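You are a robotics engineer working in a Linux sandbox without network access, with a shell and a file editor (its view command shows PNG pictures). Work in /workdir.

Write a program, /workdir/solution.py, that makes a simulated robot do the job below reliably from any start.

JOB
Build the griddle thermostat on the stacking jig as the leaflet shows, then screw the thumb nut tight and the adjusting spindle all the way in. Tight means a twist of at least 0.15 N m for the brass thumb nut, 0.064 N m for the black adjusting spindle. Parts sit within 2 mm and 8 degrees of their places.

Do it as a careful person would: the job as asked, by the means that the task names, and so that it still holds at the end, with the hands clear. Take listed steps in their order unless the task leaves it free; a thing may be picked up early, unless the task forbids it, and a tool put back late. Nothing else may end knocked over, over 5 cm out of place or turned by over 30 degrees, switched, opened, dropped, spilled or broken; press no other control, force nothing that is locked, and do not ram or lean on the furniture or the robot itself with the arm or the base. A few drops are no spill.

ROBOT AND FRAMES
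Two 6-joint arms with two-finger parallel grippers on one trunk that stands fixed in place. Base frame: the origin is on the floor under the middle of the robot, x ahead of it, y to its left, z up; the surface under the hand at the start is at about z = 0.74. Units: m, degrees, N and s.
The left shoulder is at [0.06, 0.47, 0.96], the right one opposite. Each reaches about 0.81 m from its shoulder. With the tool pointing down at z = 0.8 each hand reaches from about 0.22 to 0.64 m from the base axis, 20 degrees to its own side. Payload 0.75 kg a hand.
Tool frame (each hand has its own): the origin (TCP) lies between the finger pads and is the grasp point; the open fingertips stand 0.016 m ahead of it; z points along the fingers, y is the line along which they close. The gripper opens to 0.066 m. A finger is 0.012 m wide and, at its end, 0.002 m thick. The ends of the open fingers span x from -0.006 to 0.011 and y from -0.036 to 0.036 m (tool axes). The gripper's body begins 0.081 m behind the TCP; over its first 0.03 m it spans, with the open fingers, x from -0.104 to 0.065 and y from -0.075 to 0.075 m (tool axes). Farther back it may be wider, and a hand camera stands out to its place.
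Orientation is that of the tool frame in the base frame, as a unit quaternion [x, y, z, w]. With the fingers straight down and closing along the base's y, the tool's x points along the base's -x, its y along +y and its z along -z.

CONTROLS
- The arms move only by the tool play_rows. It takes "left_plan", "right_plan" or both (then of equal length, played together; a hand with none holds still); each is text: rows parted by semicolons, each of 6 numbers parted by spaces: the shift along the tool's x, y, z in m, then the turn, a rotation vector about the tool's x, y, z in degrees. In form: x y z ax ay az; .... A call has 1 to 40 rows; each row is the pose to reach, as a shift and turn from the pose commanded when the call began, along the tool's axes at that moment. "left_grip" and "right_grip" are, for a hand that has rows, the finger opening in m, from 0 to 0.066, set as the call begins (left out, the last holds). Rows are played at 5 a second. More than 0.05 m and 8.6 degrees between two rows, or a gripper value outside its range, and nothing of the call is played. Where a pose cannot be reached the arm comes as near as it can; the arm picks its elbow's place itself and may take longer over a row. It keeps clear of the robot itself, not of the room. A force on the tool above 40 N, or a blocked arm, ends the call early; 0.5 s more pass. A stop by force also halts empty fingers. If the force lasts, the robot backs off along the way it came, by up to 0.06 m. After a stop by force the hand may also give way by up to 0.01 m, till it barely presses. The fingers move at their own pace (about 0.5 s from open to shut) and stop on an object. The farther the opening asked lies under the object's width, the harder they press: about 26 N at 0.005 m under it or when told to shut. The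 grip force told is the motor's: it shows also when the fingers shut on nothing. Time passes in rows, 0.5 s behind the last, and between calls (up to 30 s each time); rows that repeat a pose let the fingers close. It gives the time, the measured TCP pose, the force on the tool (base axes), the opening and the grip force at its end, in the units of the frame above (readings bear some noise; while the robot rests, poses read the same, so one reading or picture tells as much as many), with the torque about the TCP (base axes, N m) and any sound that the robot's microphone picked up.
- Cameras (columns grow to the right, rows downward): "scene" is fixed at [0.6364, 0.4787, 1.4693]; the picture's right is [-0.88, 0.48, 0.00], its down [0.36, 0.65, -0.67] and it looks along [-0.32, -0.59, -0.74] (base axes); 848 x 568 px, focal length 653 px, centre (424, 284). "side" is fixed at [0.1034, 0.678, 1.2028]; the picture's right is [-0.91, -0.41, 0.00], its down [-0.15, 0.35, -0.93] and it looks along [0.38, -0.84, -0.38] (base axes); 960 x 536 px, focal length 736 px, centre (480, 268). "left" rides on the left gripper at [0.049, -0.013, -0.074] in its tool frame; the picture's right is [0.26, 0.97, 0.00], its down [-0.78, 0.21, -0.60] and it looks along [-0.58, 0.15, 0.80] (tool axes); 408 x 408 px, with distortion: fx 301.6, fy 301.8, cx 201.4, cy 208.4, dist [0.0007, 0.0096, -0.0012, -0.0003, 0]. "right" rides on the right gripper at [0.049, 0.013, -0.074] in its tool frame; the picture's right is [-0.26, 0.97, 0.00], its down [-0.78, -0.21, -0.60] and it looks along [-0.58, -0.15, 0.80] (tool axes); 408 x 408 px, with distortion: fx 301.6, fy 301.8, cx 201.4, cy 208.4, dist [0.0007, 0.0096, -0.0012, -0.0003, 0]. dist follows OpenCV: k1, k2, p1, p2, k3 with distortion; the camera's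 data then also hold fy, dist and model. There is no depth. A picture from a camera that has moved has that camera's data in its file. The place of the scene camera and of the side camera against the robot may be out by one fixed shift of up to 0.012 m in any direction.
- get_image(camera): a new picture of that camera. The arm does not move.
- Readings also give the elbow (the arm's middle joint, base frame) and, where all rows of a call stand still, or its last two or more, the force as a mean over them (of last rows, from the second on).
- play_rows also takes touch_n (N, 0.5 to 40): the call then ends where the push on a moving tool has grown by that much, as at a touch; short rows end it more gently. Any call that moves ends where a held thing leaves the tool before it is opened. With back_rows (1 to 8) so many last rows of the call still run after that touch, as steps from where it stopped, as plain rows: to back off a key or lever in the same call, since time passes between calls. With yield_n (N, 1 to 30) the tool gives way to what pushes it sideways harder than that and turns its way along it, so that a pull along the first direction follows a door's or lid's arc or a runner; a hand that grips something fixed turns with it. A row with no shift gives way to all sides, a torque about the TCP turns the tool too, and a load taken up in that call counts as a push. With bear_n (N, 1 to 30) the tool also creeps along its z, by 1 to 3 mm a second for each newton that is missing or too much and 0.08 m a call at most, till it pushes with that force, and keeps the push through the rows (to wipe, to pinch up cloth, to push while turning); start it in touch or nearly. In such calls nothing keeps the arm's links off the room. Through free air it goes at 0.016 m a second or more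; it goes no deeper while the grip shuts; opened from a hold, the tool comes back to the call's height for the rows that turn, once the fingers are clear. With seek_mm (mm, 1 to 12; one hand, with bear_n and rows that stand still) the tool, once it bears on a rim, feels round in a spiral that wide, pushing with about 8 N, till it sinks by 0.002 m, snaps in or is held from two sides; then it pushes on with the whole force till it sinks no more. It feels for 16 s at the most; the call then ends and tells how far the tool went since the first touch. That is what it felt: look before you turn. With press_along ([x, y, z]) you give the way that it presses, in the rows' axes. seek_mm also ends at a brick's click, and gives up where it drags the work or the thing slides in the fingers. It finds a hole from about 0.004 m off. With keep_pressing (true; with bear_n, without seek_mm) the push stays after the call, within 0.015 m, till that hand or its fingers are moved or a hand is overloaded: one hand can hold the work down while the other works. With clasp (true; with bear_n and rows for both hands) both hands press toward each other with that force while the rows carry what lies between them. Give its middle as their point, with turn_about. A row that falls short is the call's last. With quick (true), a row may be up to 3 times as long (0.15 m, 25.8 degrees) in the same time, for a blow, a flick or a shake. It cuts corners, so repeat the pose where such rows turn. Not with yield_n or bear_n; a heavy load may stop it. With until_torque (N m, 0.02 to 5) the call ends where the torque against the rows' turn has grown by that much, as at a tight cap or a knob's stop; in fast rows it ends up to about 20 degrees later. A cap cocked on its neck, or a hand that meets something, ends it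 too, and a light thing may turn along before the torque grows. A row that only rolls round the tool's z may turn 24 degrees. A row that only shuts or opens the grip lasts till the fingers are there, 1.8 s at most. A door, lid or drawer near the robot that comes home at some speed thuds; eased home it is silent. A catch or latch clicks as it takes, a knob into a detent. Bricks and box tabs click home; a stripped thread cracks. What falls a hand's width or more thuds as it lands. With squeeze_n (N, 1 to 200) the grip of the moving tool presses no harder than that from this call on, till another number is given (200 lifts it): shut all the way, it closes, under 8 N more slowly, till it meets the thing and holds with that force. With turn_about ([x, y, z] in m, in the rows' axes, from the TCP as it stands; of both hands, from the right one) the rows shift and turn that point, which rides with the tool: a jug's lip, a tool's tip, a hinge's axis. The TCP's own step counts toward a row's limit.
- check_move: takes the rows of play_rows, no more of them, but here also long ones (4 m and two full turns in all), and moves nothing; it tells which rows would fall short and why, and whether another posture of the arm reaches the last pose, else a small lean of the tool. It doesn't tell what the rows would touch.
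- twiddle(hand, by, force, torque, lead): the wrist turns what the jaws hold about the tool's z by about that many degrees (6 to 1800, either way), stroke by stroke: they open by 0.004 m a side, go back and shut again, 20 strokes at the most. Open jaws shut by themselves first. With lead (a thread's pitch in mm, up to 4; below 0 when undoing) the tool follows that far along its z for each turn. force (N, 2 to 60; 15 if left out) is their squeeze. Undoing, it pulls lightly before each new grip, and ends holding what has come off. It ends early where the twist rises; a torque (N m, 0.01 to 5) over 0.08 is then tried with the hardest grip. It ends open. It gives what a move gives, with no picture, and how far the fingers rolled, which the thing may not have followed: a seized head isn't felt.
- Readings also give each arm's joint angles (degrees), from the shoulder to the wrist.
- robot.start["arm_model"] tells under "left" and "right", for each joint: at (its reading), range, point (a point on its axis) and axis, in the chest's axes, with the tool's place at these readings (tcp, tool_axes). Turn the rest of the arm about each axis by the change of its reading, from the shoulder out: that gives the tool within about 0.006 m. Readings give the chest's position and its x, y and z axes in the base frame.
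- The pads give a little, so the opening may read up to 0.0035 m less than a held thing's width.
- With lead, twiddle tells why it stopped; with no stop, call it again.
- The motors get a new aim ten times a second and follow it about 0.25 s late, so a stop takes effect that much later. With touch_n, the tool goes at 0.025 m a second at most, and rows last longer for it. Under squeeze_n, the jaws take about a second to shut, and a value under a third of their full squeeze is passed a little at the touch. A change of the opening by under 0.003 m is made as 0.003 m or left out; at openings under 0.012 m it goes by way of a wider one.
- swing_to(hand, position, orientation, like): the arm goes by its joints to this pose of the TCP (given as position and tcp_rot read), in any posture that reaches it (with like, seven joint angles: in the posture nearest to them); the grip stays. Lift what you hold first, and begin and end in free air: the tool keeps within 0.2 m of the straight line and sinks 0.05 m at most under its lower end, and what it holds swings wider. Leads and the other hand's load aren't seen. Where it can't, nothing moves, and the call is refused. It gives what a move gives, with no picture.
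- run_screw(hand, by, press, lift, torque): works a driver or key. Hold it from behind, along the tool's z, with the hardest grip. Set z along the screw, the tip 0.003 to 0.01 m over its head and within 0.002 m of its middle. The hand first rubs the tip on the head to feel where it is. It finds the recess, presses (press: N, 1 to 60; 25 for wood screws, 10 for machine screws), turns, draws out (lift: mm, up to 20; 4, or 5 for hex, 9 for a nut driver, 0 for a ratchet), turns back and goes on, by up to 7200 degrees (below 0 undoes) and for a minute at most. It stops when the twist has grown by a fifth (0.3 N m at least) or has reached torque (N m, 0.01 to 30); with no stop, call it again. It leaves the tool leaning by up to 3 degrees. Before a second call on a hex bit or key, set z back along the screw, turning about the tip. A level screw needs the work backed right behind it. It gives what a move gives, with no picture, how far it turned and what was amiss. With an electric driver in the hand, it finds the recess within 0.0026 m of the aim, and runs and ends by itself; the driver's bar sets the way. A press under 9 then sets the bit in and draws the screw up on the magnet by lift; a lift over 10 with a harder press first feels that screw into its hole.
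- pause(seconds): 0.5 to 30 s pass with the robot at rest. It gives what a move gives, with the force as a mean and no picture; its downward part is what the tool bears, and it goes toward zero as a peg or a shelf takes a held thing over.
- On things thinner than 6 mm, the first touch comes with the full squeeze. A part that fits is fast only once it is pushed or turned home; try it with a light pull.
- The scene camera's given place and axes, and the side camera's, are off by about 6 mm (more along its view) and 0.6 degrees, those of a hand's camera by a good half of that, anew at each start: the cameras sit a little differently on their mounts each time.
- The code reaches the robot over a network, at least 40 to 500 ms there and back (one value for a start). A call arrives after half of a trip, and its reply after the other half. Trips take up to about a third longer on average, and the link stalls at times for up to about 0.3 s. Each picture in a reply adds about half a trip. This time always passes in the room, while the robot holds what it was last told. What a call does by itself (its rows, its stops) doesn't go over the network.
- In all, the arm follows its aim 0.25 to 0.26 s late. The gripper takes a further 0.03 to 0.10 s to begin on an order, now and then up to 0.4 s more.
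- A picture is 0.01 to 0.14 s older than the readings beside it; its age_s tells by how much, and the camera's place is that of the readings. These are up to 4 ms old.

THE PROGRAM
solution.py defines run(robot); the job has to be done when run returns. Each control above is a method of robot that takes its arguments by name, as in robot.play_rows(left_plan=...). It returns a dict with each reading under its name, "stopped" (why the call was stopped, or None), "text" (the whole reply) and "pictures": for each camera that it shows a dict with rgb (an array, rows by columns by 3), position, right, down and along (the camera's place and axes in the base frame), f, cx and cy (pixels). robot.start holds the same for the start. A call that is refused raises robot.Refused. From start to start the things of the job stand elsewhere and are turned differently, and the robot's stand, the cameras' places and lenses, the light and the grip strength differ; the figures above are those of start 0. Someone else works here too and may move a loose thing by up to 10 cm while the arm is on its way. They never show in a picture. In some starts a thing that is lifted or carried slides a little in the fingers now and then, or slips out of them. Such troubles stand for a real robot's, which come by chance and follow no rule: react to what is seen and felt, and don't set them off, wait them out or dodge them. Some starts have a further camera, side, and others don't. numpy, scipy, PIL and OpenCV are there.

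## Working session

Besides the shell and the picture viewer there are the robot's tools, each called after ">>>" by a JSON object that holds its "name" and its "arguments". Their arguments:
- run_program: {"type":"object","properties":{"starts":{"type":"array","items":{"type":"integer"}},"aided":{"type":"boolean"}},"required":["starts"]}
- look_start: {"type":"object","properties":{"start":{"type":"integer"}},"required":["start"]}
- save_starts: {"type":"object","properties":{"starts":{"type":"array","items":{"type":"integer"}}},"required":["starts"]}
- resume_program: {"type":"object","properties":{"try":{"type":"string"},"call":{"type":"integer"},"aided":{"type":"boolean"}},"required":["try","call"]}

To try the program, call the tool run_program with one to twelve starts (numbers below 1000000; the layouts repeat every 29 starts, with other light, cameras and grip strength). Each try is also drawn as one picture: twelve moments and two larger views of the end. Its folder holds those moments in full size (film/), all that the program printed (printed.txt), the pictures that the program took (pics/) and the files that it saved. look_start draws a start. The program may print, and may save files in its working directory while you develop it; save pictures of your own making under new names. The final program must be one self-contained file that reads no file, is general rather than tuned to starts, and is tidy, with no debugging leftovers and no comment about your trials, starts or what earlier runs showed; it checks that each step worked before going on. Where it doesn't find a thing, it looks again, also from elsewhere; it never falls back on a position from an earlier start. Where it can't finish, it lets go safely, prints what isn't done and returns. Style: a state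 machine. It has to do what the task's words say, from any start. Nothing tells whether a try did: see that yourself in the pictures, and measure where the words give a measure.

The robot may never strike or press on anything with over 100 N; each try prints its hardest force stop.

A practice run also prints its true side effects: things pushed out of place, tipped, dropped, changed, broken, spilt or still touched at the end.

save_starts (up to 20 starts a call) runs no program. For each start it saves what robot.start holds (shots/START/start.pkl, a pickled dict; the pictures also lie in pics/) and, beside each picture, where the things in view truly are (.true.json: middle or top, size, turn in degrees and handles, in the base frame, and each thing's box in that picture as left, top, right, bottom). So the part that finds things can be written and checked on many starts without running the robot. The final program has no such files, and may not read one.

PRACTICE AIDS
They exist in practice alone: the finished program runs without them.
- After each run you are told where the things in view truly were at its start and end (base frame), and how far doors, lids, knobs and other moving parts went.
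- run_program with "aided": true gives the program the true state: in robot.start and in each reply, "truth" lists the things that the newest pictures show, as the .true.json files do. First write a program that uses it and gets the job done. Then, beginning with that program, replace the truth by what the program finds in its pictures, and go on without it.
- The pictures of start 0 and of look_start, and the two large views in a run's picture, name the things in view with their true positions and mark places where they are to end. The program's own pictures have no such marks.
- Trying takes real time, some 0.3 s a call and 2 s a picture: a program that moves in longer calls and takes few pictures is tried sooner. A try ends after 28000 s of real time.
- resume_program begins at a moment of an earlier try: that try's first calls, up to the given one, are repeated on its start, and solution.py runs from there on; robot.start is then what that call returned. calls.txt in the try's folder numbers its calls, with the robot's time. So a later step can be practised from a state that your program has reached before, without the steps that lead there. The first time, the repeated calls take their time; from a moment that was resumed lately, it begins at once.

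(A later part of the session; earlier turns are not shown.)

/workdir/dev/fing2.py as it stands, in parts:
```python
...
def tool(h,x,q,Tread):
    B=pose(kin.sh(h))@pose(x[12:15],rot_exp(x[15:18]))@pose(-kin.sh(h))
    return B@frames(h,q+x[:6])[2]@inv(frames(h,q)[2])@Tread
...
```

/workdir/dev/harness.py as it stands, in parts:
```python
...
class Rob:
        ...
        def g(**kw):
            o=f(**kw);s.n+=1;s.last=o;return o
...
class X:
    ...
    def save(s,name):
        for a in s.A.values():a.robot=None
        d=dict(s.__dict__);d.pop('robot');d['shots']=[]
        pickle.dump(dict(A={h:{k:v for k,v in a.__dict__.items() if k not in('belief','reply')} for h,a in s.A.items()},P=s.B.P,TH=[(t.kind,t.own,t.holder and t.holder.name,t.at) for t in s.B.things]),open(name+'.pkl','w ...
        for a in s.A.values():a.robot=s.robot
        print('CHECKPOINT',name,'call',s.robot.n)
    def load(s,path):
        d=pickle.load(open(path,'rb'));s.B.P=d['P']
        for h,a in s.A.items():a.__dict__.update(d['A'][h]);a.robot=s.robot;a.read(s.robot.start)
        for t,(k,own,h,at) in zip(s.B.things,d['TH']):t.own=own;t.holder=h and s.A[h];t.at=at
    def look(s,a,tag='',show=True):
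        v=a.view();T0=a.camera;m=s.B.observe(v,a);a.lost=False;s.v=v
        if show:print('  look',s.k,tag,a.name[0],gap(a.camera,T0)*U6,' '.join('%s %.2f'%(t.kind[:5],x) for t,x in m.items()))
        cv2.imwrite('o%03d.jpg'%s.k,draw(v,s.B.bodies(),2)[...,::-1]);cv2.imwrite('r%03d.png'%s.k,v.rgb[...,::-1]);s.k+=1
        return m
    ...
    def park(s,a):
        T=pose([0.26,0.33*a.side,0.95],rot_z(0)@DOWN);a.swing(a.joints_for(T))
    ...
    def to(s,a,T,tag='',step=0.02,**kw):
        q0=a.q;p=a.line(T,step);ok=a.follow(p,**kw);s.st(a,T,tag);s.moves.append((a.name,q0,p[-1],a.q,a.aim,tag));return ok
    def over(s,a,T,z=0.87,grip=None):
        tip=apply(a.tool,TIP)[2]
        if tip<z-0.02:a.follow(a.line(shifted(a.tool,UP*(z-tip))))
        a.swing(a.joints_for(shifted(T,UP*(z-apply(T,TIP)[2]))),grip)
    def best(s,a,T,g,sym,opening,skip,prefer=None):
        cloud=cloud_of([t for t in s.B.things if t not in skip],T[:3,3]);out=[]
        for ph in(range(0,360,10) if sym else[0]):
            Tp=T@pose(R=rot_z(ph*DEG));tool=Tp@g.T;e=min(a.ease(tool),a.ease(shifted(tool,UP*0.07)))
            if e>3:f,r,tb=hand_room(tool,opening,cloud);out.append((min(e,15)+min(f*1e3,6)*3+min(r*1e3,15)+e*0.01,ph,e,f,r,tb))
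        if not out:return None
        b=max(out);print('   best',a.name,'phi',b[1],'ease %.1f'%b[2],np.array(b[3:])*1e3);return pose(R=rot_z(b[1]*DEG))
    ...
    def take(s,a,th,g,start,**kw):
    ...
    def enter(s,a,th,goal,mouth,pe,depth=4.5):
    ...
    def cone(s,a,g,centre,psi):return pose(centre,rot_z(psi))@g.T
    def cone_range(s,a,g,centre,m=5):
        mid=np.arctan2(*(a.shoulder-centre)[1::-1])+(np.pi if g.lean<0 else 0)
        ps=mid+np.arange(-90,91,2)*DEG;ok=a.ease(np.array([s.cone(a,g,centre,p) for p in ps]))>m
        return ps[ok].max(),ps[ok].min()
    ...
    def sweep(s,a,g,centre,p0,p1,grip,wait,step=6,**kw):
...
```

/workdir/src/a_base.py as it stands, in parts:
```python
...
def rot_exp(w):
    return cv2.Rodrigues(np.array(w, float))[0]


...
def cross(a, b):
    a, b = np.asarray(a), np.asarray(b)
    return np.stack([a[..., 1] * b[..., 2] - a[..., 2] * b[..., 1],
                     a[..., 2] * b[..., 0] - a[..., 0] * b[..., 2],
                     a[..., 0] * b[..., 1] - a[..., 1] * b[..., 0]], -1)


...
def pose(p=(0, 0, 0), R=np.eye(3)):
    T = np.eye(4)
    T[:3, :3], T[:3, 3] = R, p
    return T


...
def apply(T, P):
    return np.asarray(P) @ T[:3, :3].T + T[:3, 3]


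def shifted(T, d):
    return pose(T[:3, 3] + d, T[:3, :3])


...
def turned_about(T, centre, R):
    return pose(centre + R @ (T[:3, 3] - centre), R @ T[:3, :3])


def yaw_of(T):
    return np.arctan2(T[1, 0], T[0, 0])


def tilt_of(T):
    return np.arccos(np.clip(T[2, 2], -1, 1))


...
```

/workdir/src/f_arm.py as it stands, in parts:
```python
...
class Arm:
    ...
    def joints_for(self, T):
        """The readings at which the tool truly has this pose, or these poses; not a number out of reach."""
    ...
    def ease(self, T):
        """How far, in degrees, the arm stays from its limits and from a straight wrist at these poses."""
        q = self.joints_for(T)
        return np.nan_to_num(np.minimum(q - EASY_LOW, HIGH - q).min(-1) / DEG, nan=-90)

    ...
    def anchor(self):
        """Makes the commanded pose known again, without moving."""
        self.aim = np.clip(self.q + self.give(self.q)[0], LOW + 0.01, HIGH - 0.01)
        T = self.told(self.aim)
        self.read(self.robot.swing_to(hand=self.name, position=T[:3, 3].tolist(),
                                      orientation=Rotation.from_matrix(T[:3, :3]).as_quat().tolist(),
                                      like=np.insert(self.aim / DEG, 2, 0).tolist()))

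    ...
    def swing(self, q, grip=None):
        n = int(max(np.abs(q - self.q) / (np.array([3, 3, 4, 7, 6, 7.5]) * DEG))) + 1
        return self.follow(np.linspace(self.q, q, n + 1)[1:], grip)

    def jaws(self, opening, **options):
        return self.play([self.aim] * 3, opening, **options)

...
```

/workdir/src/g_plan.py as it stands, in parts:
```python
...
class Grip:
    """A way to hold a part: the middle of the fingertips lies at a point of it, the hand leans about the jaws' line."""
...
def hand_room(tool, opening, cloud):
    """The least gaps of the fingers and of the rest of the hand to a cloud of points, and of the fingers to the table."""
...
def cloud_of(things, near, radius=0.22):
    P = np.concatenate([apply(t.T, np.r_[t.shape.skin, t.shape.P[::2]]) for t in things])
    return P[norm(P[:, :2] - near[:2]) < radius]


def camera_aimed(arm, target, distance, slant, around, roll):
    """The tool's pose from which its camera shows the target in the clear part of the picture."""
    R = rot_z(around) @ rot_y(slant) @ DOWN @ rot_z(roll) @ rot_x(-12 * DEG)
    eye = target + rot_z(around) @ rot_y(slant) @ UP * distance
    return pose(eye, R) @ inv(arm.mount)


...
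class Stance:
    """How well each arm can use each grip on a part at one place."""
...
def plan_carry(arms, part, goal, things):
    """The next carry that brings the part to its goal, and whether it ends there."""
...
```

>>> {"name": "resume_program", "arguments": {"try": "019_start0", "call": 416, "aided": true}}

```text
start 0: the program ran to its end; ended at 945 s after 64 calls; force stops 0; side effects: none; picture: runs/020_start0/film.png
truly, at the start (base frame, m): stud bracket middle [0.36, -0.109, 0.762], turned -14.0 degrees; grey bimetal strip middle [0.43, 0.177, 0.762], turned -90.0 degrees; brown ceramic tube middle [0.395, -0.013, 0.753], turned -175.0 degrees; white ceramic ring middle [0.549, -0.11, 0.744], turned 30.0 degrees; brass contact spring middle [0.472, 0.184, 0.762], turned -90.0 degrees; white ceramic ring middle [0.366, -0.159, 0.744], turned 169.0 degrees; copper contact spring middle [0.319, 0.043, 0.746], turned 100.0 degrees; white ceramic ring middle [0.384, -0.309, 0.744], turned -8.0 degrees; steel top bridge middle [0.456, -0.235, 0.763], turned -88.0 degrees; brass thumb nut middle [0.587, -0.242, 0.746], turned -34.0 degrees; black adjusting spindle middle [0.528, 0.043, 0.749], turned 97.0 degrees; leaflet middle [0.712, 0.025, 0.873], turned -89.0 degrees
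truly, at the end (base frame, m): stud bracket middle [0.492, -0.025, 0.776], turned -91.0 degrees; white ceramic ring middle [0.492, -0.009, 0.762], turned 53.0 degrees; brass contact spring middle [0.492, -0.016, 0.771], turned -91.0 degrees; white ceramic ring middle [0.492, -0.009, 0.771], turned -110.0 degrees; copper contact spring middle [0.492, -0.02, 0.778], turned -92.0 degrees; white ceramic ring middle [0.492, -0.009, 0.78], turned -173.0 degrees; steel top bridge middle [0.491, -0.036, 0.789], turned -90.0 degrees; brass thumb nut middle [0.492, -0.009, 0.792], turned -65.0 degrees; black adjusting spindle middle [0.528, 0.043, 0.749], turned 97.0 degrees; leaflet middle [0.712, 0.025, 0.873], turned -89.0 degrees
57.0)]
CHECKPOINT st4 call 456
    sweep n 457 off [0.09 0.99 1.22] psi err 0.44 F [7.0, 5.7, -2.5] Mz 0.19 tau [-0.17 -1.54 -0.21] lag6 0.77 op 22.8 25.8 
         [('stud bra', 0.776, -91.0), ('brass th', 0.792, -58.0)]
    sweep n 459 off [0.36 0.33 1.89] psi err 0.42 F [-6.1, -7.4, 1.3] Mz 0.22 tau [ 0.02  1.57 -0.16] lag6 1.04 op 22.8 26.1 
         [('stud bra', 0.776, -91.0), ('brass th', 0.792, -59.0)]
    sweep n 461 off [0.6  0.64 2.06] psi err 0.50 F [-7.0, -9.8, 1.3] Mz 0.28 tau [ 0.09  2.13 -0.22] lag6 0.79 op 22.8 25.7 
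         [('stud bra', 0.776, -91.0), ('brass th', 0.792, -60.0)]
    sweep n 463 off [ 1.1  -1.37  0.78] psi err 0.17 F [-9.1, -8.1, 2.0] Mz -0.06 tau [-0.21  2.22  0.03] lag6 -0.32 op 31.7 0.0 
NUT [  0.12   0.1  -11.42] [(0.792, -60.0)]
CHECKPOINT st5 call 464
    sweep n 465 off [0.22 0.52 2.55] psi err 0.40 F [8.5, 7.4, -2.4] Mz 0.24 tau [-0.06 -1.79 -0.2 ] lag6 1.02 op 22.8 26.2 
         [('stud bra', 0.776, -91.0), ('brass th', 0.792, -61.0)]
    sweep n 467 off [2.35 1.14 2.92] psi err 0.46 F [-5.6, -7.4, 3.4] Mz 0.24 tau [-0.17  1.3  -0.2 ] lag6 0.81 op 22.8 26.3 
         [('stud bra', 0.776, -91.0), ('brass th', 0.792, -62.0)]
    sweep n 469 off [ 1.35 -0.01  2.99] psi err 0.52 F [-5.5, -8.6, 0.8] Mz 0.34 tau [-0.14  1.83 -0.32] lag6 0.67 op 22.8 26.4 
         [('stud bra', 0.776, -91.0), ('brass th', 0.792, -63.0)]
    sweep n 471 off [ 0.46 -0.11  0.79] psi err 0.18 F [-9.6, -7.1, 1.4] Mz -0.05 tau [-0.06  2.28  0.04] lag6 -0.39 op 32.6 0.1 
NUT [  0.11   0.07 -11.44] [(0.792, -63.0)]
CHECKPOINT st6 call 472
    sweep n 473 off [-0.03  0.71  2.43] psi err 0.33 F [7.2, 6.2, -3.4] Mz 0.26 tau [-0.1  -1.38 -0.21] lag6 0.68 op 22.8 25.6 
         [('stud bra', 0.776, -91.0), ('brass th', 0.792, -64.0)]
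    sweep n 475 off [2.63 1.37 2.79] psi err 0.22 F [-1.8, -3.9, 1.9] Mz 0.31 tau [-0.32  0.68 -0.31] lag6 0.61 op 22.8 26.1 
         [('stud bra', 0.776, -91.0), ('brass th', 0.792, -65.0)]
    sweep n 477 off [2.68 0.39 2.97] psi err 0.48 F [-5.5, -9.9, 2.0] Mz 0.37 tau [-0.31  2.   -0.33] lag6 0.74 op 22.6 26.9 
         [('stud bra', 0.776, -91.0), ('brass th', 0.792, -66.0)]
    sweep n 479 off [ 0.52 -0.78  0.22] psi err 0.16 F [-8.4, -6.3, 1.4] Mz -0.1 tau [-0.03  1.96  0.09] lag6 -0.22 op 32.4 0.1 
NUT [  0.1    0.06 -11.41] [(0.792, -65.0)]
CHECKPOINT st7 call 480
{'name': 'stud bracket', 'centre': [0.492, -0.025, 0.776], 'size': [0.092, 0.024, 0.044], 'yaw': -91.0, 'tilt': 0, 'foot_top_z': [0.754, 0.798]}
```

```bash
cd /workdir && cut -c1-250 runs/020_start0/printed.txt | head -60
```

```text
92.86594843952395 -1.1340515604760548
    sweep n 417 off [ 0.06 -0.54  1.78] psi err 0.25 F [6.7, 5.1, -1.5] Mz 0.09 tau [-0.02 -1.29 -0.03] lag6 0.88 op 22.8 25.6 
         [('stud bra', 0.776, -90.0), ('brass th', 0.793, -175.0)]
    sweep n 419 off [0.47 0.2  2.21] psi err 0.25 F [-7.2, -9.2, 3.3] Mz 0.13 tau [ 0.01  1.79 -0.06] lag6 0.72 op 22.8 25.5 
         [('stud bra', 0.776, -90.0), ('brass th', 0.793, 154.0)]
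    sweep n 421 off [1.45 0.81 2.57] psi err 0.13 F [-8.0, -10.5, 3.0] Mz 0.16 tau [-0.01  2.39 -0.14] lag6 0.55 op 22.8 25.8 
         [('stud bra', 0.776, -91.0), ('brass th', 0.793, 123.0)]
    sweep n 423 off [0.16 0.14 0.11] psi err 0.15 F [-7.4, -5.2, 1.9] Mz -0.06 tau [0.05 1.69 0.05] lag6 -0.26 op 31.9 0.0 
NUT [  0.13   0.12 -10.93] [(0.793, 124.0)]
CHECKPOINT st0 call 424
    sweep n 425 off [0.03 0.07 1.71] psi err 0.22 F [6.7, 5.3, -0.8] Mz 0.15 tau [ 0.01 -1.36 -0.08] lag6 0.68 op 22.1 26.1 
         [('stud bra', 0.776, -90.0), ('brass th', 0.793, 95.0)]
    sweep n 427 off [0.77 0.16 2.29] psi err 0.10 F [-6.5, -7.9, 3.7] Mz 0.12 tau [ 0.01  1.47 -0.06] lag6 0.69 op 22.1 25.7 
         [('stud bra', 0.776, -90.0), ('brass th', 0.793, 64.0)]
    sweep n 429 off [1.64 0.51 2.39] psi err 0.34 F [-6.2, -8.1, 2.8] Mz 0.2 tau [-0.04  1.82 -0.18] lag6 0.84 op 22.1 26.0 
         [('stud bra', 0.776, -91.0), ('brass th', 0.793, 34.0)]
    sweep n 431 off [ 0.53 -0.    0.03] psi err 0.03 F [-10.5, -7.0, 2.2] Mz -0.05 tau [0.04 2.34 0.01] lag6 -0.42 op 32.2 0.0 
NUT [  0.19   0.09 -11.2 ] [(0.793, 34.0)]
CHECKPOINT st1 call 432
    sweep n 433 off [-0.13 -0.24  2.33] psi err 0.23 F [2.8, 0.9, -2.1] Mz 0.16 tau [-0.24 -0.47 -0.16] lag6 0.58 op 22.8 25.7 
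         [('stud bra', 0.776, -91.0), ('brass th', 0.793, 3.0)]
    sweep n 435 off [1.5  0.57 2.63] psi err 0.41 F [-6.6, -8.2, 1.8] Mz 0.17 tau [-0.02  1.71 -0.13] lag6 0.85 op 22.8 25.9 
         [('stud bra', 0.776, -91.0), ('brass th', 0.793, -19.0)]
    sweep n 437 off [2.15 0.53 2.58] psi err 0.62 F [-6.2, -9.1, 2.8] Mz 0.3 tau [-0.16  1.89 -0.25] lag6 1.09 op 22.1 25.5 
         [('stud bra', 0.776, -91.0), ('brass th', 0.792, -35.0)]
    sweep n 439 off [ 0.25 -0.52 -0.02] psi err 0.17 F [-9.4, -6.9, 1.4] Mz -0.05 tau [-0.05  2.22  0.04] lag6 -0.12 op 32.2 0.0 
NUT [  0.23   0.1  -11.4 ] [(0.792, -35.0)]
CHECKPOINT st2 call 440
    sweep n 441 off [0.29 0.91 2.1 ] psi err 0.63 F [8.9, 6.5, -3.3] Mz 0.33 tau [-0.24 -1.67 -0.27] lag6 1.28 op 22.1 26.0 
         [('stud bra', 0.776, -91.0), ('brass th', 0.792, -44.0)]
    sweep n 443 off [1.52 0.62 2.36] psi err 0.36 F [-6.3, -7.8, 2.9] Mz 0.17 tau [-0.02  1.49 -0.11] lag6 0.99 op 22.8 25.7 
         [('stud bra', 0.776, -91.0), ('brass th', 0.792, -52.0)]
    sweep n 445 off [1.67 0.51 2.46] psi err 0.10 F [-6.0, -9.8, 2.8] Mz 0.24 tau [-0.21  2.05 -0.2 ] lag6 0.30 op 22.8 26.1 
         [('stud bra', 0.776, -91.0), ('brass th', 0.792, -54.0)]
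    sweep n 447 off [-0.47 -0.32  0.58] psi err 0.28 F [-8.8, -7.7, 1.7] Mz -0.07 tau [-0.21  2.12  0.03] lag6 -0.09 op 31.9 0.1 
NUT [  0.21   0.1  -11.43] [(0.792, -53.0)]
CHECKPOINT st3 call 448
    sweep n 449 off [-0.06  0.82  2.18] psi err 0.13 F [7.5, 5.8, -3.1] Mz 0.14 tau [-0.09 -1.4  -0.08] lag6 0.53 op 22.6 25.8 
         [('stud bra', 0.776, -91.0), ('brass th', 0.792, -54.0)]
    sweep n 451 off [1.3  0.93 2.49] psi err 0.27 F [-5.1, -5.6, 1.3] Mz 0.23 tau [ 0.02  1.17 -0.18] lag6 0.86 op 22.8 25.9 
         [('stud bra', 0.776, -91.0), ('brass th', 0.792, -56.0)]
    sweep n 453 off [1.22 0.62 2.61] psi err 0.51 F [-6.1, -9.9, 2.1] Mz 0.28 tau [-0.16  2.08 -0.24] lag6 0.65 op 22.8 25.9 
         [('stud bra', 0.776, -91.0), ('brass th', 0.792, -57.0)]
    sweep n 455 off [ 1.09 -0.84 -0.13] psi err 0.25 F [-10.7, -7.9, 1.4] Mz -0.08 tau [-0.08  2.53  0.07] lag6 -0.19 op 31.9 0.0 
NUT [  0.15   0.11 -11.43] [(0.792, -57.0)]
CHECKPOINT st4 call 456
    sweep n 457 off [0.09 0.99 1.22] psi err 0.44 F [7.0, 5.7, -2.5] Mz 0.19 tau [-0.17 -1.54 -0.21] lag6 0.77 op 22.8 25.8 
         [('stud bra', 0.776, -91.0), ('brass th', 0.792, -58.0)]
    sweep n 459 off [0.36 0.33 1.89] psi err 0.42 F [-6.1, -7.4, 1.3] Mz 0.22 tau [ 0.02  1.57 -0.16] lag6 1.04 op 22.8 26.1 
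         [('stud bra', 0.776, -91.0), ('brass th', 0.792, -59.0)]
    sweep n 461 off [0.6  0.64 2.06] psi err 0.50 F [-7.0, -9.8, 1.3] Mz 0.28 tau [ 0.09  2.13 -0.22] lag6 0.79 op 22.8 25.7 
         [('stud bra', 0.776, -91.0), ('brass th', 0.792, -60.0)]
    sweep n 463 off [ 1.1  -1.37  0.78] psi err 0.17 F [-9.1, -8.1, 2.0] Mz -0.06 tau [-0.21  2.22  0.03] lag6 -0.32 op 31.7 0.0 
NUT [  0.12   0.1  -11.42] [(0.792, -60.0)]
CHECKPOINT st5 call 464
    sweep n 465 off [0.22 0.52 2.55] psi err 0.40 F [8.5, 7.4, -2.4] Mz 0.24 tau [-0.06 -1.79 -0.2 ] lag6 1.02 op 22.8 26.2 
         [('stud bra', 0.776, -91.0), ('brass th', 0.792, -61.0)]
    sweep n 467 off [2.35 1.14 2.92] psi err 0.46 F [-5.6, -7.4, 3.4] Mz 0.24 tau [-0.17  1.3  -0.2 ] lag6 0.81 op 22.8 26.3 
         [('stud bra', 0.776, -91.0), ('brass th', 0.792, -62.0)]
    sweep n 469 off [ 1.35 -0.01  2.99] psi err 0.52 F [-5.5, -8.6, 0.8] Mz 0.34 tau [-0.14  1.83 -0.32] lag6 0.67 op 22.8 26.4 
```

```bash
cd /workdir && cat > solution.py <<'E'
import sys
sys.path.insert(0,'/workdir/dev')
from harness import *
def run(robot):
    x=X(robot);x.load('/workdir/runs/020_start0/st7.pkl');x.robot.n=480;TH=x.TH
    a=x.A['right'];th=TH['nut'][0];br=TH['bracket'][0];g=Grip((0,0,5.5),0,-28,23.6)
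    top=lambda:br.T[:3,3]*[1,1,0]+UP*(x.jig.T[2,3]+0.044)
    p0,p1=x.cone_range(a,g,top(),11);print(p0/DEG,p1/DEG)
    z=th.T[2,3];c=lambda:np.r_[top()[:2],z]
    def tr():
        o=x.robot.get_image(camera='right');return [(t['name'][:8],t['centre'][2],t['yaw']) for t in o.get('truth',[]) if 'nut' in t['name'] or 'brack' in t['name']]
    for lim in(.15,.2,.25,.3,.35,.4,.5):
        print('LIM',lim)
        x.sweep(a,g,c()-UP*0.002,p0,p1,0,4,until_torque=lim);now=yaw_of(a.tool@inv(g.T));a.jaws(0.032)
        x.sweep(a,g,c(),now,p0,0.032,1);print('        ',tr())
    for lim in(.1,.15,.2,.25,.3):
        print('BACK',lim)
        x.sweep(a,g,c(),yaw_of(a.tool@inv(g.T)),p1+30*DEG,0.032,0)
        x.sweep(a,g,c()-UP*0.001,p1+30*DEG,p1+60*DEG,0,4,step=2,until_torque=lim);a.jaws(0.032);print('        ',tr())
E
```

```text
(no output)
```

>>> {"name": "resume_program", "arguments": {"try": "020_start0", "call": 480, "aided": true}}

```text
start 0: the program ran to its end; ended at 1051 s after 56 calls; force stops 0; side effects: none; picture: runs/021_start0/film.png
truly, at the start (base frame, m): stud bracket middle [0.36, -0.109, 0.762], turned -14.0 degrees; grey bimetal strip middle [0.43, 0.177, 0.762], turned -90.0 degrees; brown ceramic tube middle [0.395, -0.013, 0.753], turned -175.0 degrees; white ceramic ring middle [0.549, -0.11, 0.744], turned 30.0 degrees; brass contact spring middle [0.472, 0.184, 0.762], turned -90.0 degrees; white ceramic ring middle [0.366, -0.159, 0.744], turned 169.0 degrees; copper contact spring middle [0.319, 0.043, 0.746], turned 100.0 degrees; white ceramic ring middle [0.384, -0.309, 0.744], turned -8.0 degrees; steel top bridge middle [0.456, -0.235, 0.763], turned -88.0 degrees; brass thumb nut middle [0.587, -0.242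, 0.746], turned -34.0 degrees; black adjusting spindle middle [0.528, 0.043, 0.749], turned 97.0 degrees; leaflet middle [0.712, 0.025, 0.873], turned -89.0 degrees
truly, at the end (base frame, m): stud bracket middle [0.492, -0.025, 0.776], turned -89.0 degrees; grey bimetal strip middle [0.492, -0.029, 0.761], turned -90.0 degrees; white ceramic ring middle [0.492, -0.009, 0.762], turned 54.0 degrees; brass contact spring middle [0.492, -0.017, 0.771], turned -89.0 degrees; white ceramic ring middle [0.492, -0.009, 0.771], turned -109.0 degrees; copper contact spring middle [0.493, -0.021, 0.778], turned -90.0 degrees; white ceramic ring middle [0.492, -0.009, 0.78], turned -171.0 degrees; steel top bridge middle [0.492, -0.036, 0.789], turned -89.0 degrees; brass thumb nut middle [0.492, -0.009, 0.792], turned -62.0 degrees; black adjusting spindle middle [0.528, 0.043, 0.749], turned 97.0 degrees; leaflet middle [0.712, 0.025, 0.873], turned -89.0 degrees
n 509 off [-0.15  0.52  2.24] psi err 0.49 F [-6.3, -9.8, 1.8] Mz 0.3 tau [-0.12  2.07 -0.25] lag6 0.88 op 22.1 25.8 
    sweep n 511 off [-0.13 -0.55  0.78] psi err 0.32 F [-10.3, -7.9, 1.9] Mz -0.1 tau [-0.1   2.41  0.07] lag6 -0.09 op 31.9 0.2 
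         [('stud bra', 0.776, -91.0), ('brass th', 0.792, -72.0)]
BACK 0.1
    sweep n 513 off [ 0.37 -0.39  0.78] psi err -0.03 F [-5.7, -7.4, 0.7] Mz 0.05 tau [-0.02  1.63 -0.05] lag6 0.33 op 31.9 0.1 
right arm stopped: stopped in row 8 (right hand): the torque grew by the amount asked; the commanded pose is now the measured one
    sweep n 515 off [0.69 0.52 1.72] psi err -23.77 F [0.8, 0.5, -1.7] Mz 0.04 tau [ 0.01 -0.07 -0.02] lag6 -41.20 op 22.1 26.0 
         [('stud bra', 0.776, -89.0), ('brass th', 0.792, -71.0)]
BACK 0.15
    sweep n 518 off [-0.26  0.93  0.58] psi err 0.08 F [-4.8, -5.7, 1.7] Mz 0.06 tau [ 0.02  1.28 -0.06] lag6 0.22 op 32.2 0.1 
right arm stopped: stopped in row 9 (right hand): the torque grew by the amount asked; the commanded pose is now the measured one
    sweep n 520 off [0.43 0.34 1.04] psi err -22.12 F [1.1, 1.3, -1.4] Mz 0.03 tau [ 0.03 -0.33 -0.01] lag6 -38.33 op 22.1 25.4 
         [('stud bra', 0.776, -89.0), ('brass th', 0.792, -70.0)]
BACK 0.2
    sweep n 523 off [-0.05  0.36  0.73] psi err -0.03 F [-5.5, -6.8, 1.8] Mz 0.06 tau [ 0.02  1.47 -0.04] lag6 0.50 op 32.2 0.0 
right arm stopped: stopped in row 10 (right hand): the torque grew by the amount asked; the commanded pose is now the measured one
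    sweep n 525 off [0.43 0.1  1.74] psi err -19.36 F [1.1, 1.1, -1.9] Mz 0.0 tau [ 0.   -0.22  0.  ] lag6 -33.37 op 22.1 25.9 
         [('stud bra', 0.776, -89.0), ('brass th', 0.792, -69.0)]
BACK 0.25
    sweep n 528 off [-0.68  0.82  0.88] psi err 0.03 F [-6.4, -7.8, 1.4] Mz 0.07 tau [ 0.09  1.73 -0.03] lag6 0.28 op 32.2 0.1 
right arm stopped: stopped in row 12 (right hand): the torque grew by the amount asked; the commanded pose is now the measured one
    sweep n 530 off [ 0.12 -0.3   1.77] psi err -16.34 F [0.9, 2.2, -3.0] Mz -0.02 tau [ 0.13 -0.21  0.02] lag6 -28.13 op 22.1 26.3 
         [('stud bra', 0.776, -89.0), ('brass th', 0.792, -67.0)]
BACK 0.3
    sweep n 533 off [-0.04  0.79  0.25] psi err 0.14 F [-5.5, -7.2, 1.5] Mz 0.07 tau [-0.    1.52 -0.04] lag6 0.33 op 32.2 0.0 
    sweep n 534 off [0.16 1.12 1.  ] psi err -0.46 F [-8.4, -5.4, 1.9] Mz -0.24 tau [0.28 1.61 0.21] lag6 -0.94 op 22.8 25.5 
         [('stud bra', 0.776, -89.0), ('brass th', 0.792, -62.0)]
```

```bash
cd /workdir && cut -c1-190 runs/021_start0/printed.txt | head -70
```

```text
92.86646766792092 -1.1335323320790833
LIM 0.15
right arm stopped: stopped in row 7 (right hand): the torque grew by the amount asked; the commanded pose is now the measured one
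    sweep n 482 off [-0.81 -0.39  3.41] psi err 80.57 F [-0.6, -0.2, -2.3] Mz 0.0 tau [-0.15  0.12 -0.05] lag6 115.26 op 22.1 25.8 
    sweep n 484 off [-0.5  -0.1   0.81] psi err 0.15 F [-9.5, -7.6, 1.8] Mz -0.08 tau [-0.14  2.29  0.06] lag6 -0.54 op 32.2 0.0 
         [('stud bra', 0.776, -90.0), ('brass th', 0.792, -64.0)]
LIM 0.2
right arm stopped: stopped in row 8 (right hand): the torque grew by the amount asked; the commanded pose is now the measured one
    sweep n 487 off [-0.65  0.54  3.29] psi err 79.61 F [-2.1, -0.9, -2.4] Mz -0.04 tau [-0.05  0.42  0.  ] lag6 114.16 op 22.1 26.2 
    sweep n 489 off [-0.7   0.04  1.07] psi err 0.18 F [-10.9, -7.3, 0.9] Mz -0.08 tau [-0.03  2.52  0.06] lag6 -0.47 op 32.2 0.1 
         [('stud bra', 0.776, -90.0), ('brass th', 0.792, -65.0)]
LIM 0.25
right arm stopped: stopped in row 8 (right hand): the torque grew by the amount asked; the commanded pose is now the measured one
    sweep n 492 off [-0.79 -0.1   2.9 ] psi err 77.03 F [-0.2, -0.6, -2.1] Mz -0.06 tau [-0.15  0.11  0.03] lag6 111.37 op 22.1 26.2 
    sweep n 494 off [ 0.66 -0.35  0.71] psi err -0.21 F [-9.8, -7.4, 1.6] Mz -0.12 tau [-0.06  2.28  0.09] lag6 -0.80 op 32.2 0.1 
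         [('stud bra', 0.776, -90.0), ('brass th', 0.792, -65.0)]
LIM 0.3
right arm stopped: stopped in row 8 (right hand): the torque grew by the amount asked; the commanded pose is now the measured one
    sweep n 497 off [-0.71 -0.25  2.55] psi err 75.14 F [-2.3, -1.1, -1.9] Mz -0.05 tau [-0.07  0.4  -0.02] lag6 108.74 op 22.1 25.5 
    sweep n 499 off [0.48 0.05 0.31] psi err 0.03 F [-10.3, -7.0, 1.9] Mz -0.11 tau [0.06 2.31 0.08] lag6 -0.64 op 32.2 0.0 
         [('stud bra', 0.776, -90.0), ('brass th', 0.792, -66.0)]
LIM 0.35
    sweep n 501 off [1.62 0.31 2.09] psi err 0.80 F [-6.5, -10.3, 2.3] Mz 0.44 tau [-0.23  2.05 -0.36] lag6 1.20 op 22.1 26.5 
    sweep n 503 off [-0.23  0.07  0.3 ] psi err 0.09 F [-10.3, -8.4, 1.2] Mz -0.04 tau [-0.24  2.53  0.03] lag6 -0.30 op 32.2 0.1 
         [('stud bra', 0.776, -91.0), ('brass th', 0.792, -69.0)]
LIM 0.4
    sweep n 505 off [0.4  0.36 2.47] psi err 0.60 F [-6.7, -9.4, 1.7] Mz 0.34 tau [-0.07  1.97 -0.27] lag6 0.68 op 22.1 25.8 
    sweep n 507 off [-0.21 -0.77  0.18] psi err 0.17 F [-10.4, -7.6, 1.4] Mz -0.05 tau [-0.08  2.43  0.03] lag6 -0.20 op 31.9 0.0 
         [('stud bra', 0.776, -91.0), ('brass th', 0.792, -71.0)]
LIM 0.5
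    sweep n 509 off [-0.15  0.52  2.24] psi err 0.49 F [-6.3, -9.8, 1.8] Mz 0.3 tau [-0.12  2.07 -0.25] lag6 0.88 op 22.1 25.8 
    sweep n 511 off [-0.13 -0.55  0.78] psi err 0.32 F [-10.3, -7.9, 1.9] Mz -0.1 tau [-0.1   2.41  0.07] lag6 -0.09 op 31.9 0.2 
         [('stud bra', 0.776, -91.0), ('brass th', 0.792, -72.0)]
BACK 0.1
    sweep n 513 off [ 0.37 -0.39  0.78] psi err -0.03 F [-5.7, -7.4, 0.7] Mz 0.05 tau [-0.02  1.63 -0.05] lag6 0.33 op 31.9 0.1 
right arm stopped: stopped in row 8 (right hand): the torque grew by the amount asked; the commanded pose is now the measured one
    sweep n 515 off [0.69 0.52 1.72] psi err -23.77 F [0.8, 0.5, -1.7] Mz 0.04 tau [ 0.01 -0.07 -0.02] lag6 -41.20 op 22.1 26.0 
         [('stud bra', 0.776, -89.0), ('brass th', 0.792, -71.0)]
BACK 0.15
    sweep n 518 off [-0.26  0.93  0.58] psi err 0.08 F [-4.8, -5.7, 1.7] Mz 0.06 tau [ 0.02  1.28 -0.06] lag6 0.22 op 32.2 0.1 
right arm stopped: stopped in row 9 (right hand): the torque grew by the amount asked; the commanded pose is now the measured one
    sweep n 520 off [0.43 0.34 1.04] psi err -22.12 F [1.1, 1.3, -1.4] Mz 0.03 tau [ 0.03 -0.33 -0.01] lag6 -38.33 op 22.1 25.4 
         [('stud bra', 0.776, -89.0), ('brass th', 0.792, -70.0)]
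BACK 0.2
    sweep n 523 off [-0.05  0.36  0.73] psi err -0.03 F [-5.5, -6.8, 1.8] Mz 0.06 tau [ 0.02  1.47 -0.04] lag6 0.50 op 32.2 0.0 
right arm stopped: stopped in row 10 (right hand): the torque grew by the amount asked; the commanded pose is now the measured one
    sweep n 525 off [0.43 0.1  1.74] psi err -19.36 F [1.1, 1.1, -1.9] Mz 0.0 tau [ 0.   -0.22  0.  ] lag6 -33.37 op 22.1 25.9 
         [('stud bra', 0.776, -89.0), ('brass th', 0.792, -69.0)]
BACK 0.25
    sweep n 528 off [-0.68  0.82  0.88] psi err 0.03 F [-6.4, -7.8, 1.4] Mz 0.07 tau [ 0.09  1.73 -0.03] lag6 0.28 op 32.2 0.1 
right arm stopped: stopped in row 12 (right hand): the torque grew by the amount asked; the commanded pose is now the measured one
    sweep n 530 off [ 0.12 -0.3   1.77] psi err -16.34 F [0.9, 2.2, -3.0] Mz -0.02 tau [ 0.13 -0.21  0.02] lag6 -28.13 op 22.1 26.3 
         [('stud bra', 0.776, -89.0), ('brass th', 0.792, -67.0)]
BACK 0.3
    sweep n 533 off [-0.04  0.79  0.25] psi err 0.14 F [-5.5, -7.2, 1.5] Mz 0.07 tau [-0.    1.52 -0.04] lag6 0.33 op 32.2 0.0 
    sweep n 534 off [0.16 1.12 1.  ] psi err -0.46 F [-8.4, -5.4, 1.9] Mz -0.24 tau [0.28 1.61 0.21] lag6 -0.94 op 22.8 25.5 
         [('stud bra', 0.776, -89.0), ('brass th', 0.792, -62.0)]
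```

```bash
cd /workdir
cat > solution.py <<'E'
import sys
sys.path.insert(0,'/workdir/dev')
from harness import *
def run(robot):
    x=X(robot);x.load('/workdir/runs/020_start0/st7.pkl');x.robot.n=480;TH=x.TH
    a=x.A['right'];th=TH['spindle'][0];br=TH['bridge'][0]
    x.to(a,shifted(a.tool,UP*0.05),step=0.008)
    top=lambda:apply(br.T,np.array([44,0,11.6])*MM)
    c,direct=plan_carry(list(x.A.values()),th,pose(top()-UP*0.005),x.B.things);a,g=c.arm,c.grip
    print(a.name,direct,c.score,g.point,g.turn,g.lean,c.start,c.to)
    for b in x.A.values():
        if b is not a and abs(b.tool[1,3])<0.28:x.park(b)
    x.take(a,th,g,c.start);x.save('held')
    if not direct:return
    p0,p1=x.cone_range(a,g,top(),9);print(p0/DEG,p1/DEG,yaw_of(c.to)/DEG)
    p0=yaw_of(c.to)
    def goal(h):
        tool=x.cone(a,g,top(),p0);now=tool@th.own;tool=turned_about(tool,now[:3,3],rot_exp(cross(now[:3,2],UP)));return shifted(tool,top()+UP*h*MM-now[:3,3])
    x.over(a,goal(0),0.87)
    for h in(20,8):x.to(a,goal(h),'hover',step=0.008);x.look(a,'hover');print((th.T[:3,3]-top())*1e3,tilt_of(th.T)/DEG)
    x.enter(a,th,goal,top,None,depth=9)
    x.look(a,'on');x.save('on');print((th.T[:3,3]-top())*1e3,tilt_of(th.T)/DEG,x.robot.last['truth'])
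E
```

```text
(no output)
```

>>> {"name": "resume_program", "arguments": {"try": "020_start0", "call": 480, "aided": true}}

```text
start 0: the program crashed; ended at 948 s after 1 calls; force stops 0; side effects: none; picture: runs/022_start0/film.png
truly, at the start (base frame, m): stud bracket middle [0.36, -0.109, 0.762], turned -14.0 degrees; grey bimetal strip middle [0.43, 0.177, 0.762], turned -90.0 degrees; brown ceramic tube middle [0.395, -0.013, 0.753], turned -175.0 degrees; white ceramic ring middle [0.549, -0.11, 0.744], turned 30.0 degrees; brass contact spring middle [0.472, 0.184, 0.762], turned -90.0 degrees; white ceramic ring middle [0.366, -0.159, 0.744], turned 169.0 degrees; copper contact spring middle [0.319, 0.043, 0.746], turned 100.0 degrees; white ceramic ring middle [0.384, -0.309, 0.744], turned -8.0 degrees; steel top bridge middle [0.456, -0.235, 0.763], turned -88.0 degrees; brass thumb nut middle [0.587, -0.242, 0.746], turned -34.0 degrees; black adjusting spindle middle [0.528, 0.043, 0.749], turned 97.0 degrees; leaflet middle [0.712, 0.025, 0.873], turned -89.0 degrees
truly, at the end (base frame, m): stud bracket middle [0.492, -0.025, 0.776], turned -91.0 degrees; white ceramic ring middle [0.492, -0.009, 0.762], turned 53.0 degrees; brass contact spring middle [0.492, -0.016, 0.771], turned -91.0 degrees; white ceramic ring middle [0.492, -0.009, 0.771], turned -110.0 degrees; copper contact spring middle [0.492, -0.02, 0.778], turned -92.0 degrees; white ceramic ring middle [0.492, -0.009, 0.78], turned -173.0 degrees; steel top bridge middle [0.491, -0.036, 0.789], turned -90.0 degrees; brass thumb nut middle [0.492, -0.009, 0.792], turned -65.0 degrees; black adjusting spindle middle [0.528, 0.043, 0.749],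 turned 97.0 degrees; leaflet middle [0.712, 0.025, 0.873], turned -89.0 degrees
    n 481 err [ 0.42 -0.37  1.64  0.07 -0.09 -0.04] F [4.0, 2.7, 0.0] op 32.4 gf 0.0 
Traceback (most recent call last):
  File "solution.py", line 9, in run
    c,direct=plan_carry(list(x.A.values()),th,pose(top()-UP*0.005),x.B.things);a,g=c.arm,c.grip
                                                                                   ^^^^^
AttributeError: 'NoneType' object has no attribute 'arm'
```

```bash
cd /workdir && cut -c1-220 runs/022_start0/printed.txt | head -40; ls runs/022_start0
```

```text
    n 481 err [ 0.42 -0.37  1.64  0.07 -0.09 -0.04] F [4.0, 2.7, 0.0] op 32.4 gf 0.0 
Traceback (most recent call last):
  File "solution.py", line 9, in run
    c,direct=plan_carry(list(x.A.values()),th,pose(top()-UP*0.005),x.B.things);a,g=c.arm,c.grip
                                                                                   ^^^^^
AttributeError: 'NoneType' object has no attribute 'arm'
calls.txt
film
film.png
pics
printed.txt
solution.py
```

```bash
cd /workdir && cat > dev/t10.py <<'E'
from harness import *
import harness
harness.start_no=lambda:0
class R:start=pickle.load(open('/workdir/shots/0/start.pkl','rb'));Refused=None
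x=X(R);x.load('/workdir/runs/020_start0/st7.pkl')
th=x.TH['spindle'][0];br=x.TH['bridge'][0];arms=list(x.A.values())
print(th.T,tilt_of(th.T)/DEG,x.jig.T)
top=apply(br.T,np.array([44,0,11.6])*MM)
others=[t for t in x.B.things if t is not th]
b=Stance(arms,'spindle',th.T,others,.009);e=Stance(arms,'spindle',pose(top-UP*.005),others,.006)
cloud=cloud_of(others,th.T[:3,3])
for k,g in enumerate(b.grips):
    print(g.lean,b.scores[:,k].ravel(),e.best()[:,k],[np.array(hand_room(shifted(T,UP*.002),.034,cloud))*1e3 for T in b.tools[k]])
E
cd dev && python3 t10.py
```

```text
[[ 0.39 -0.13  0.91  0.51]
 [ 0.07  0.99  0.11  0.04]
 [-0.92  0.02  0.39  0.74]
 [ 0.    0.    0.    1.  ]] 66.89091735220744 [[-0.    1.   -0.    0.49]
 [-1.   -0.    0.   -0.01]
 [ 0.    0.    1.    0.75]
 [ 0.    0.    0.    1.  ]]
0 [-inf -inf -inf -inf] [-inf -inf] [array([18.48, -3.2 , 10.88]), array([ 17.75, -45.32,  10.88])]
8 [-inf -inf -inf -inf] [ -inf -0.82] [array([18.4 , 12.76, 11.19]), array([ 17.96, -63.02,   4.88])]
-8 [-inf -inf -inf -inf] [ -inf -3.84] [array([ 18.42, -18.8 ,  10.66]), array([ 17.45, -26.45,  11.19])]
14 [-inf -inf -inf -inf] [-inf   0.] [array([18.2 , 24.78, 11.48]), array([ 18.11, -75.3 ,  -1.42])]
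-14 [-inf -inf -inf -inf] [-inf   0.] [array([ 18.28, -30.08,   8.36]), array([ 17.13, -11.74,  11.48])]
20 [-inf -inf -inf -inf] [-inf   0.] [array([17.86, 36.7 , 11.81]), array([ 18.26, -86.59,  -7.54])]
-20 [-inf -inf -inf -inf] [-inf   0.] [array([ 18.1 , -40.86,   2.35]), array([16.76,  3.27, 11.81])]
25 [-inf -inf -inf -inf] [-5.38  0.  ] [array([17.5 , 46.46, 12.11]), array([ 18.37, -98.75, -12.45])]
-25 [-inf -inf -inf -inf] [-inf   0.] [array([ 17.96, -52.98,  -2.55]), array([16.42, 15.88, 12.11])]
30 [-inf -inf -inf -inf] [-0.3  0. ] [array([17.12, 53.5 , 12.44]), array([  18.44, -115.95,  -17.14])]
-30 [-inf -inf -inf -inf] [-0.88  0.  ] [array([ 17.8 , -70.48,  -7.32]), array([16.1 , 28.49, 12.44])]
35 [-inf -inf -inf -inf] [0. 0.] [array([16.68, 48.72, 12.8 ]), array([  18.48, -132.16,  -21.59])]
-35 [-inf -inf -inf -inf] [0. 0.] [array([ 17.62, -87.34, -11.91]), array([15.76, 41.  , 12.8 ])]
40 [-inf -inf -inf -inf] [0. 0.] [array([16.19, 43.84, 13.17]), array([  18.41, -147.23,  -25.76])]
-40 [-inf -inf -inf -inf] [0. 0.] [array([  17.43, -103.41,  -16.29]), array([15.39, 46.31, 13.17])]
45 [-inf -inf -inf -inf] [0. 0.] [array([15.64, 38.89, 13.56]), array([  18.28, -161.07,  -29.62])]
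-45 [-inf -inf -inf -inf] [0. 0.] [array([  17.23, -118.58,  -20.43]), array([15.01, 41.45, 13.56])]
50 [-inf -inf -inf -inf] [0. 0.] [array([15.06, 33.86, 13.96]), array([  18.08, -173.57,  -33.13])]
-50 [-inf -inf -inf -inf] [0. 0.] [array([  16.99, -132.73,  -24.3 ]), array([14.62, 36.52, 13.96])]
55 [-inf -inf -inf -inf] [0. 0.] [array([14.45, 28.78, 14.38]), array([  17.82, -184.63,  -36.27])]
-55 [-inf -inf -inf -inf] [0. 0.] [array([  16.73, -145.75,  -27.87]), array([14.23, 31.52, 14.38])]
```

```bash
cd /workdir && cat > dev/t11.py <<'E'
from lib import *
class R:start=pickle.load(open('/workdir/shots/0/start.pkl','rb'))
for h in('left','right'):
  a=Arm(R,h)
  for x,y,sl in((.34,.02,10),(.54,.02,22),(.54,.2,15),(.54,.38,12),(.32,.38,0),(.32,.2,0),(.46,.1,35)):
    tg=np.array([x,y*a.side,.74]);ar=np.arctan2(*(a.shoulder-tg)[1::-1])
    print(h,x,y,' '.join('%3d'%a.ease(camera_aimed(a,tg,.27,sl*DEG,ar,r*DEG)) for r in range(0,360,20)))
E
cd dev && python3 t11.py; cd ..; python3 -c "
import cv2,numpy as np,glob
ims=[cv2.resize(cv2.imread(glob.glob('shots/%d/pics/*scene.png'%k)[0]),(424,284),interpolation=cv2.INTER_AREA) for k in (1,2,4,5,8,10,13,17,20,21,23,26,28,31,35,39)]
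cv2.imwrite('v/a.png',np.vstack([np.hstack(ims[k:k+4]) for k in range(0,16,4)]))"
```

```text
left 0.34 0.02  41  47  36  24   4  16  24  36  47  42  36  30  25  22  22  25  30  36
left 0.54 0.02  29  35  27  14   3   3  14  27  35  29  22   6 -90 -90 -90 -90   6  22
left 0.54 0.2  43  43  30  18   8   8  18  30  43  43  38  33  28  26  26  28  32  38
left 0.54 0.38  51  43  31  19   9   9  19  31  43  51  46  42  38  35  35  38  41  46
left 0.32 0.38  51  45  38  34   3  28  33  38  45  51  50  45  41  39  39  41  45  50
left 0.32 0.2  54  53  42  32   0  25  32  42  53  54  46  38  33  30  30  33  38  46
left 0.46 0.1  30  26  23  22   9   9  22  23  26  30  35  39  43  45  45  43  39  35
right 0.34 0.02  42  47  36  24  16   4  24  36  47  41  36  30  25  22  22  25  30  36
right 0.54 0.02  29  35  27  14   3   3  14  27  35  29  22   6 -90 -90 -90 -90   6  22
right 0.54 0.2  43  43  30  18   8   8  18  30  43  43  38  32  28  26  26  28  33  38
right 0.54 0.38  51  43  31  19   9   9  19  31  43  51  46  41  38  35  35  38  42  46
right 0.32 0.38  51  45  38  33  28   3  34  38  45  51  50  45  41  39  39  41  45  50
right 0.32 0.2  54  53  42  32  25   0  32  42  53  54  46  38  33  30  30  33  38  46
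right 0.46 0.1  30  26  23  22   9   9  22  23  26  30  35  39  43  45  45  43  39  35
```

View /workdir/v/a.png

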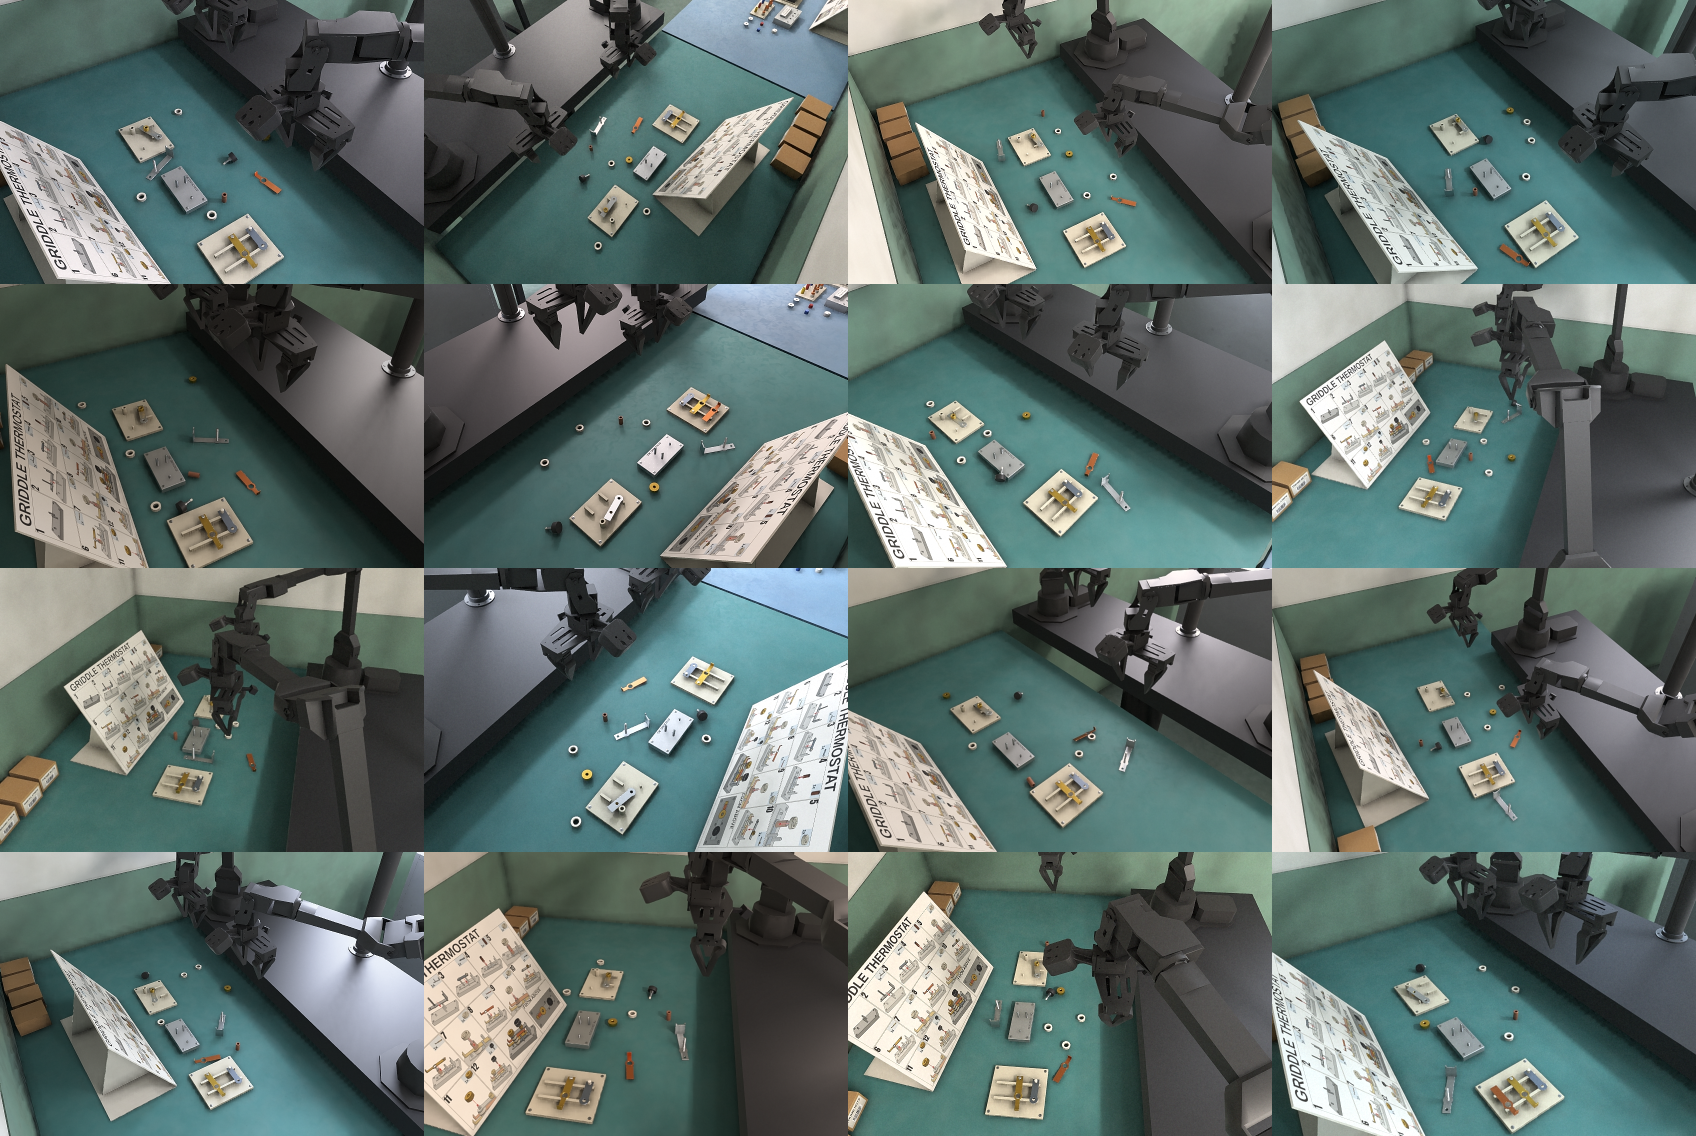

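```bash
cd /workdir && cat > solution.py <<'E'
import sys
sys.path.insert(0,'/workdir/dev')
from harness import *
def run(robot):
    rb=Rob(robot);A={h:Arm(rb,h) for h in('left','right')};log=[]
    def park(a):a.swing(a.joints_for(pose([0.27,0.36*a.side,0.98],DOWN)))
    for a in A.values():a.anchor();park(a)
    fixed=[robot.get_image(camera=c) for c in robot.start['pictures'] if c in('scene','side')]
    for a in A.values():
        for x,y,sl,r in((.54,.02,22,20),(.34,.02,10,320),(.33,.2,0,270),(.34,.38,0,200),(.54,.38,12,150),(.54,.2,15,220),(.46,.08,35,180)):
            tg=np.array([x,y*a.side,.74]);ar=np.arctan2(*(a.shoulder-tg)[1::-1])
            a.swing(a.joints_for(camera_aimed(a,tg,.27,sl*DEG,ar,r*DEG)));o=robot.get_image(camera=a.name);log.append((a.name,{k:v for k,v in a.reply.items() if k!='pictures'},o))
        park(a)
    pickle.dump((fixed,log),open('survey.pkl','wb'))
E
```

```text
(no output)
```

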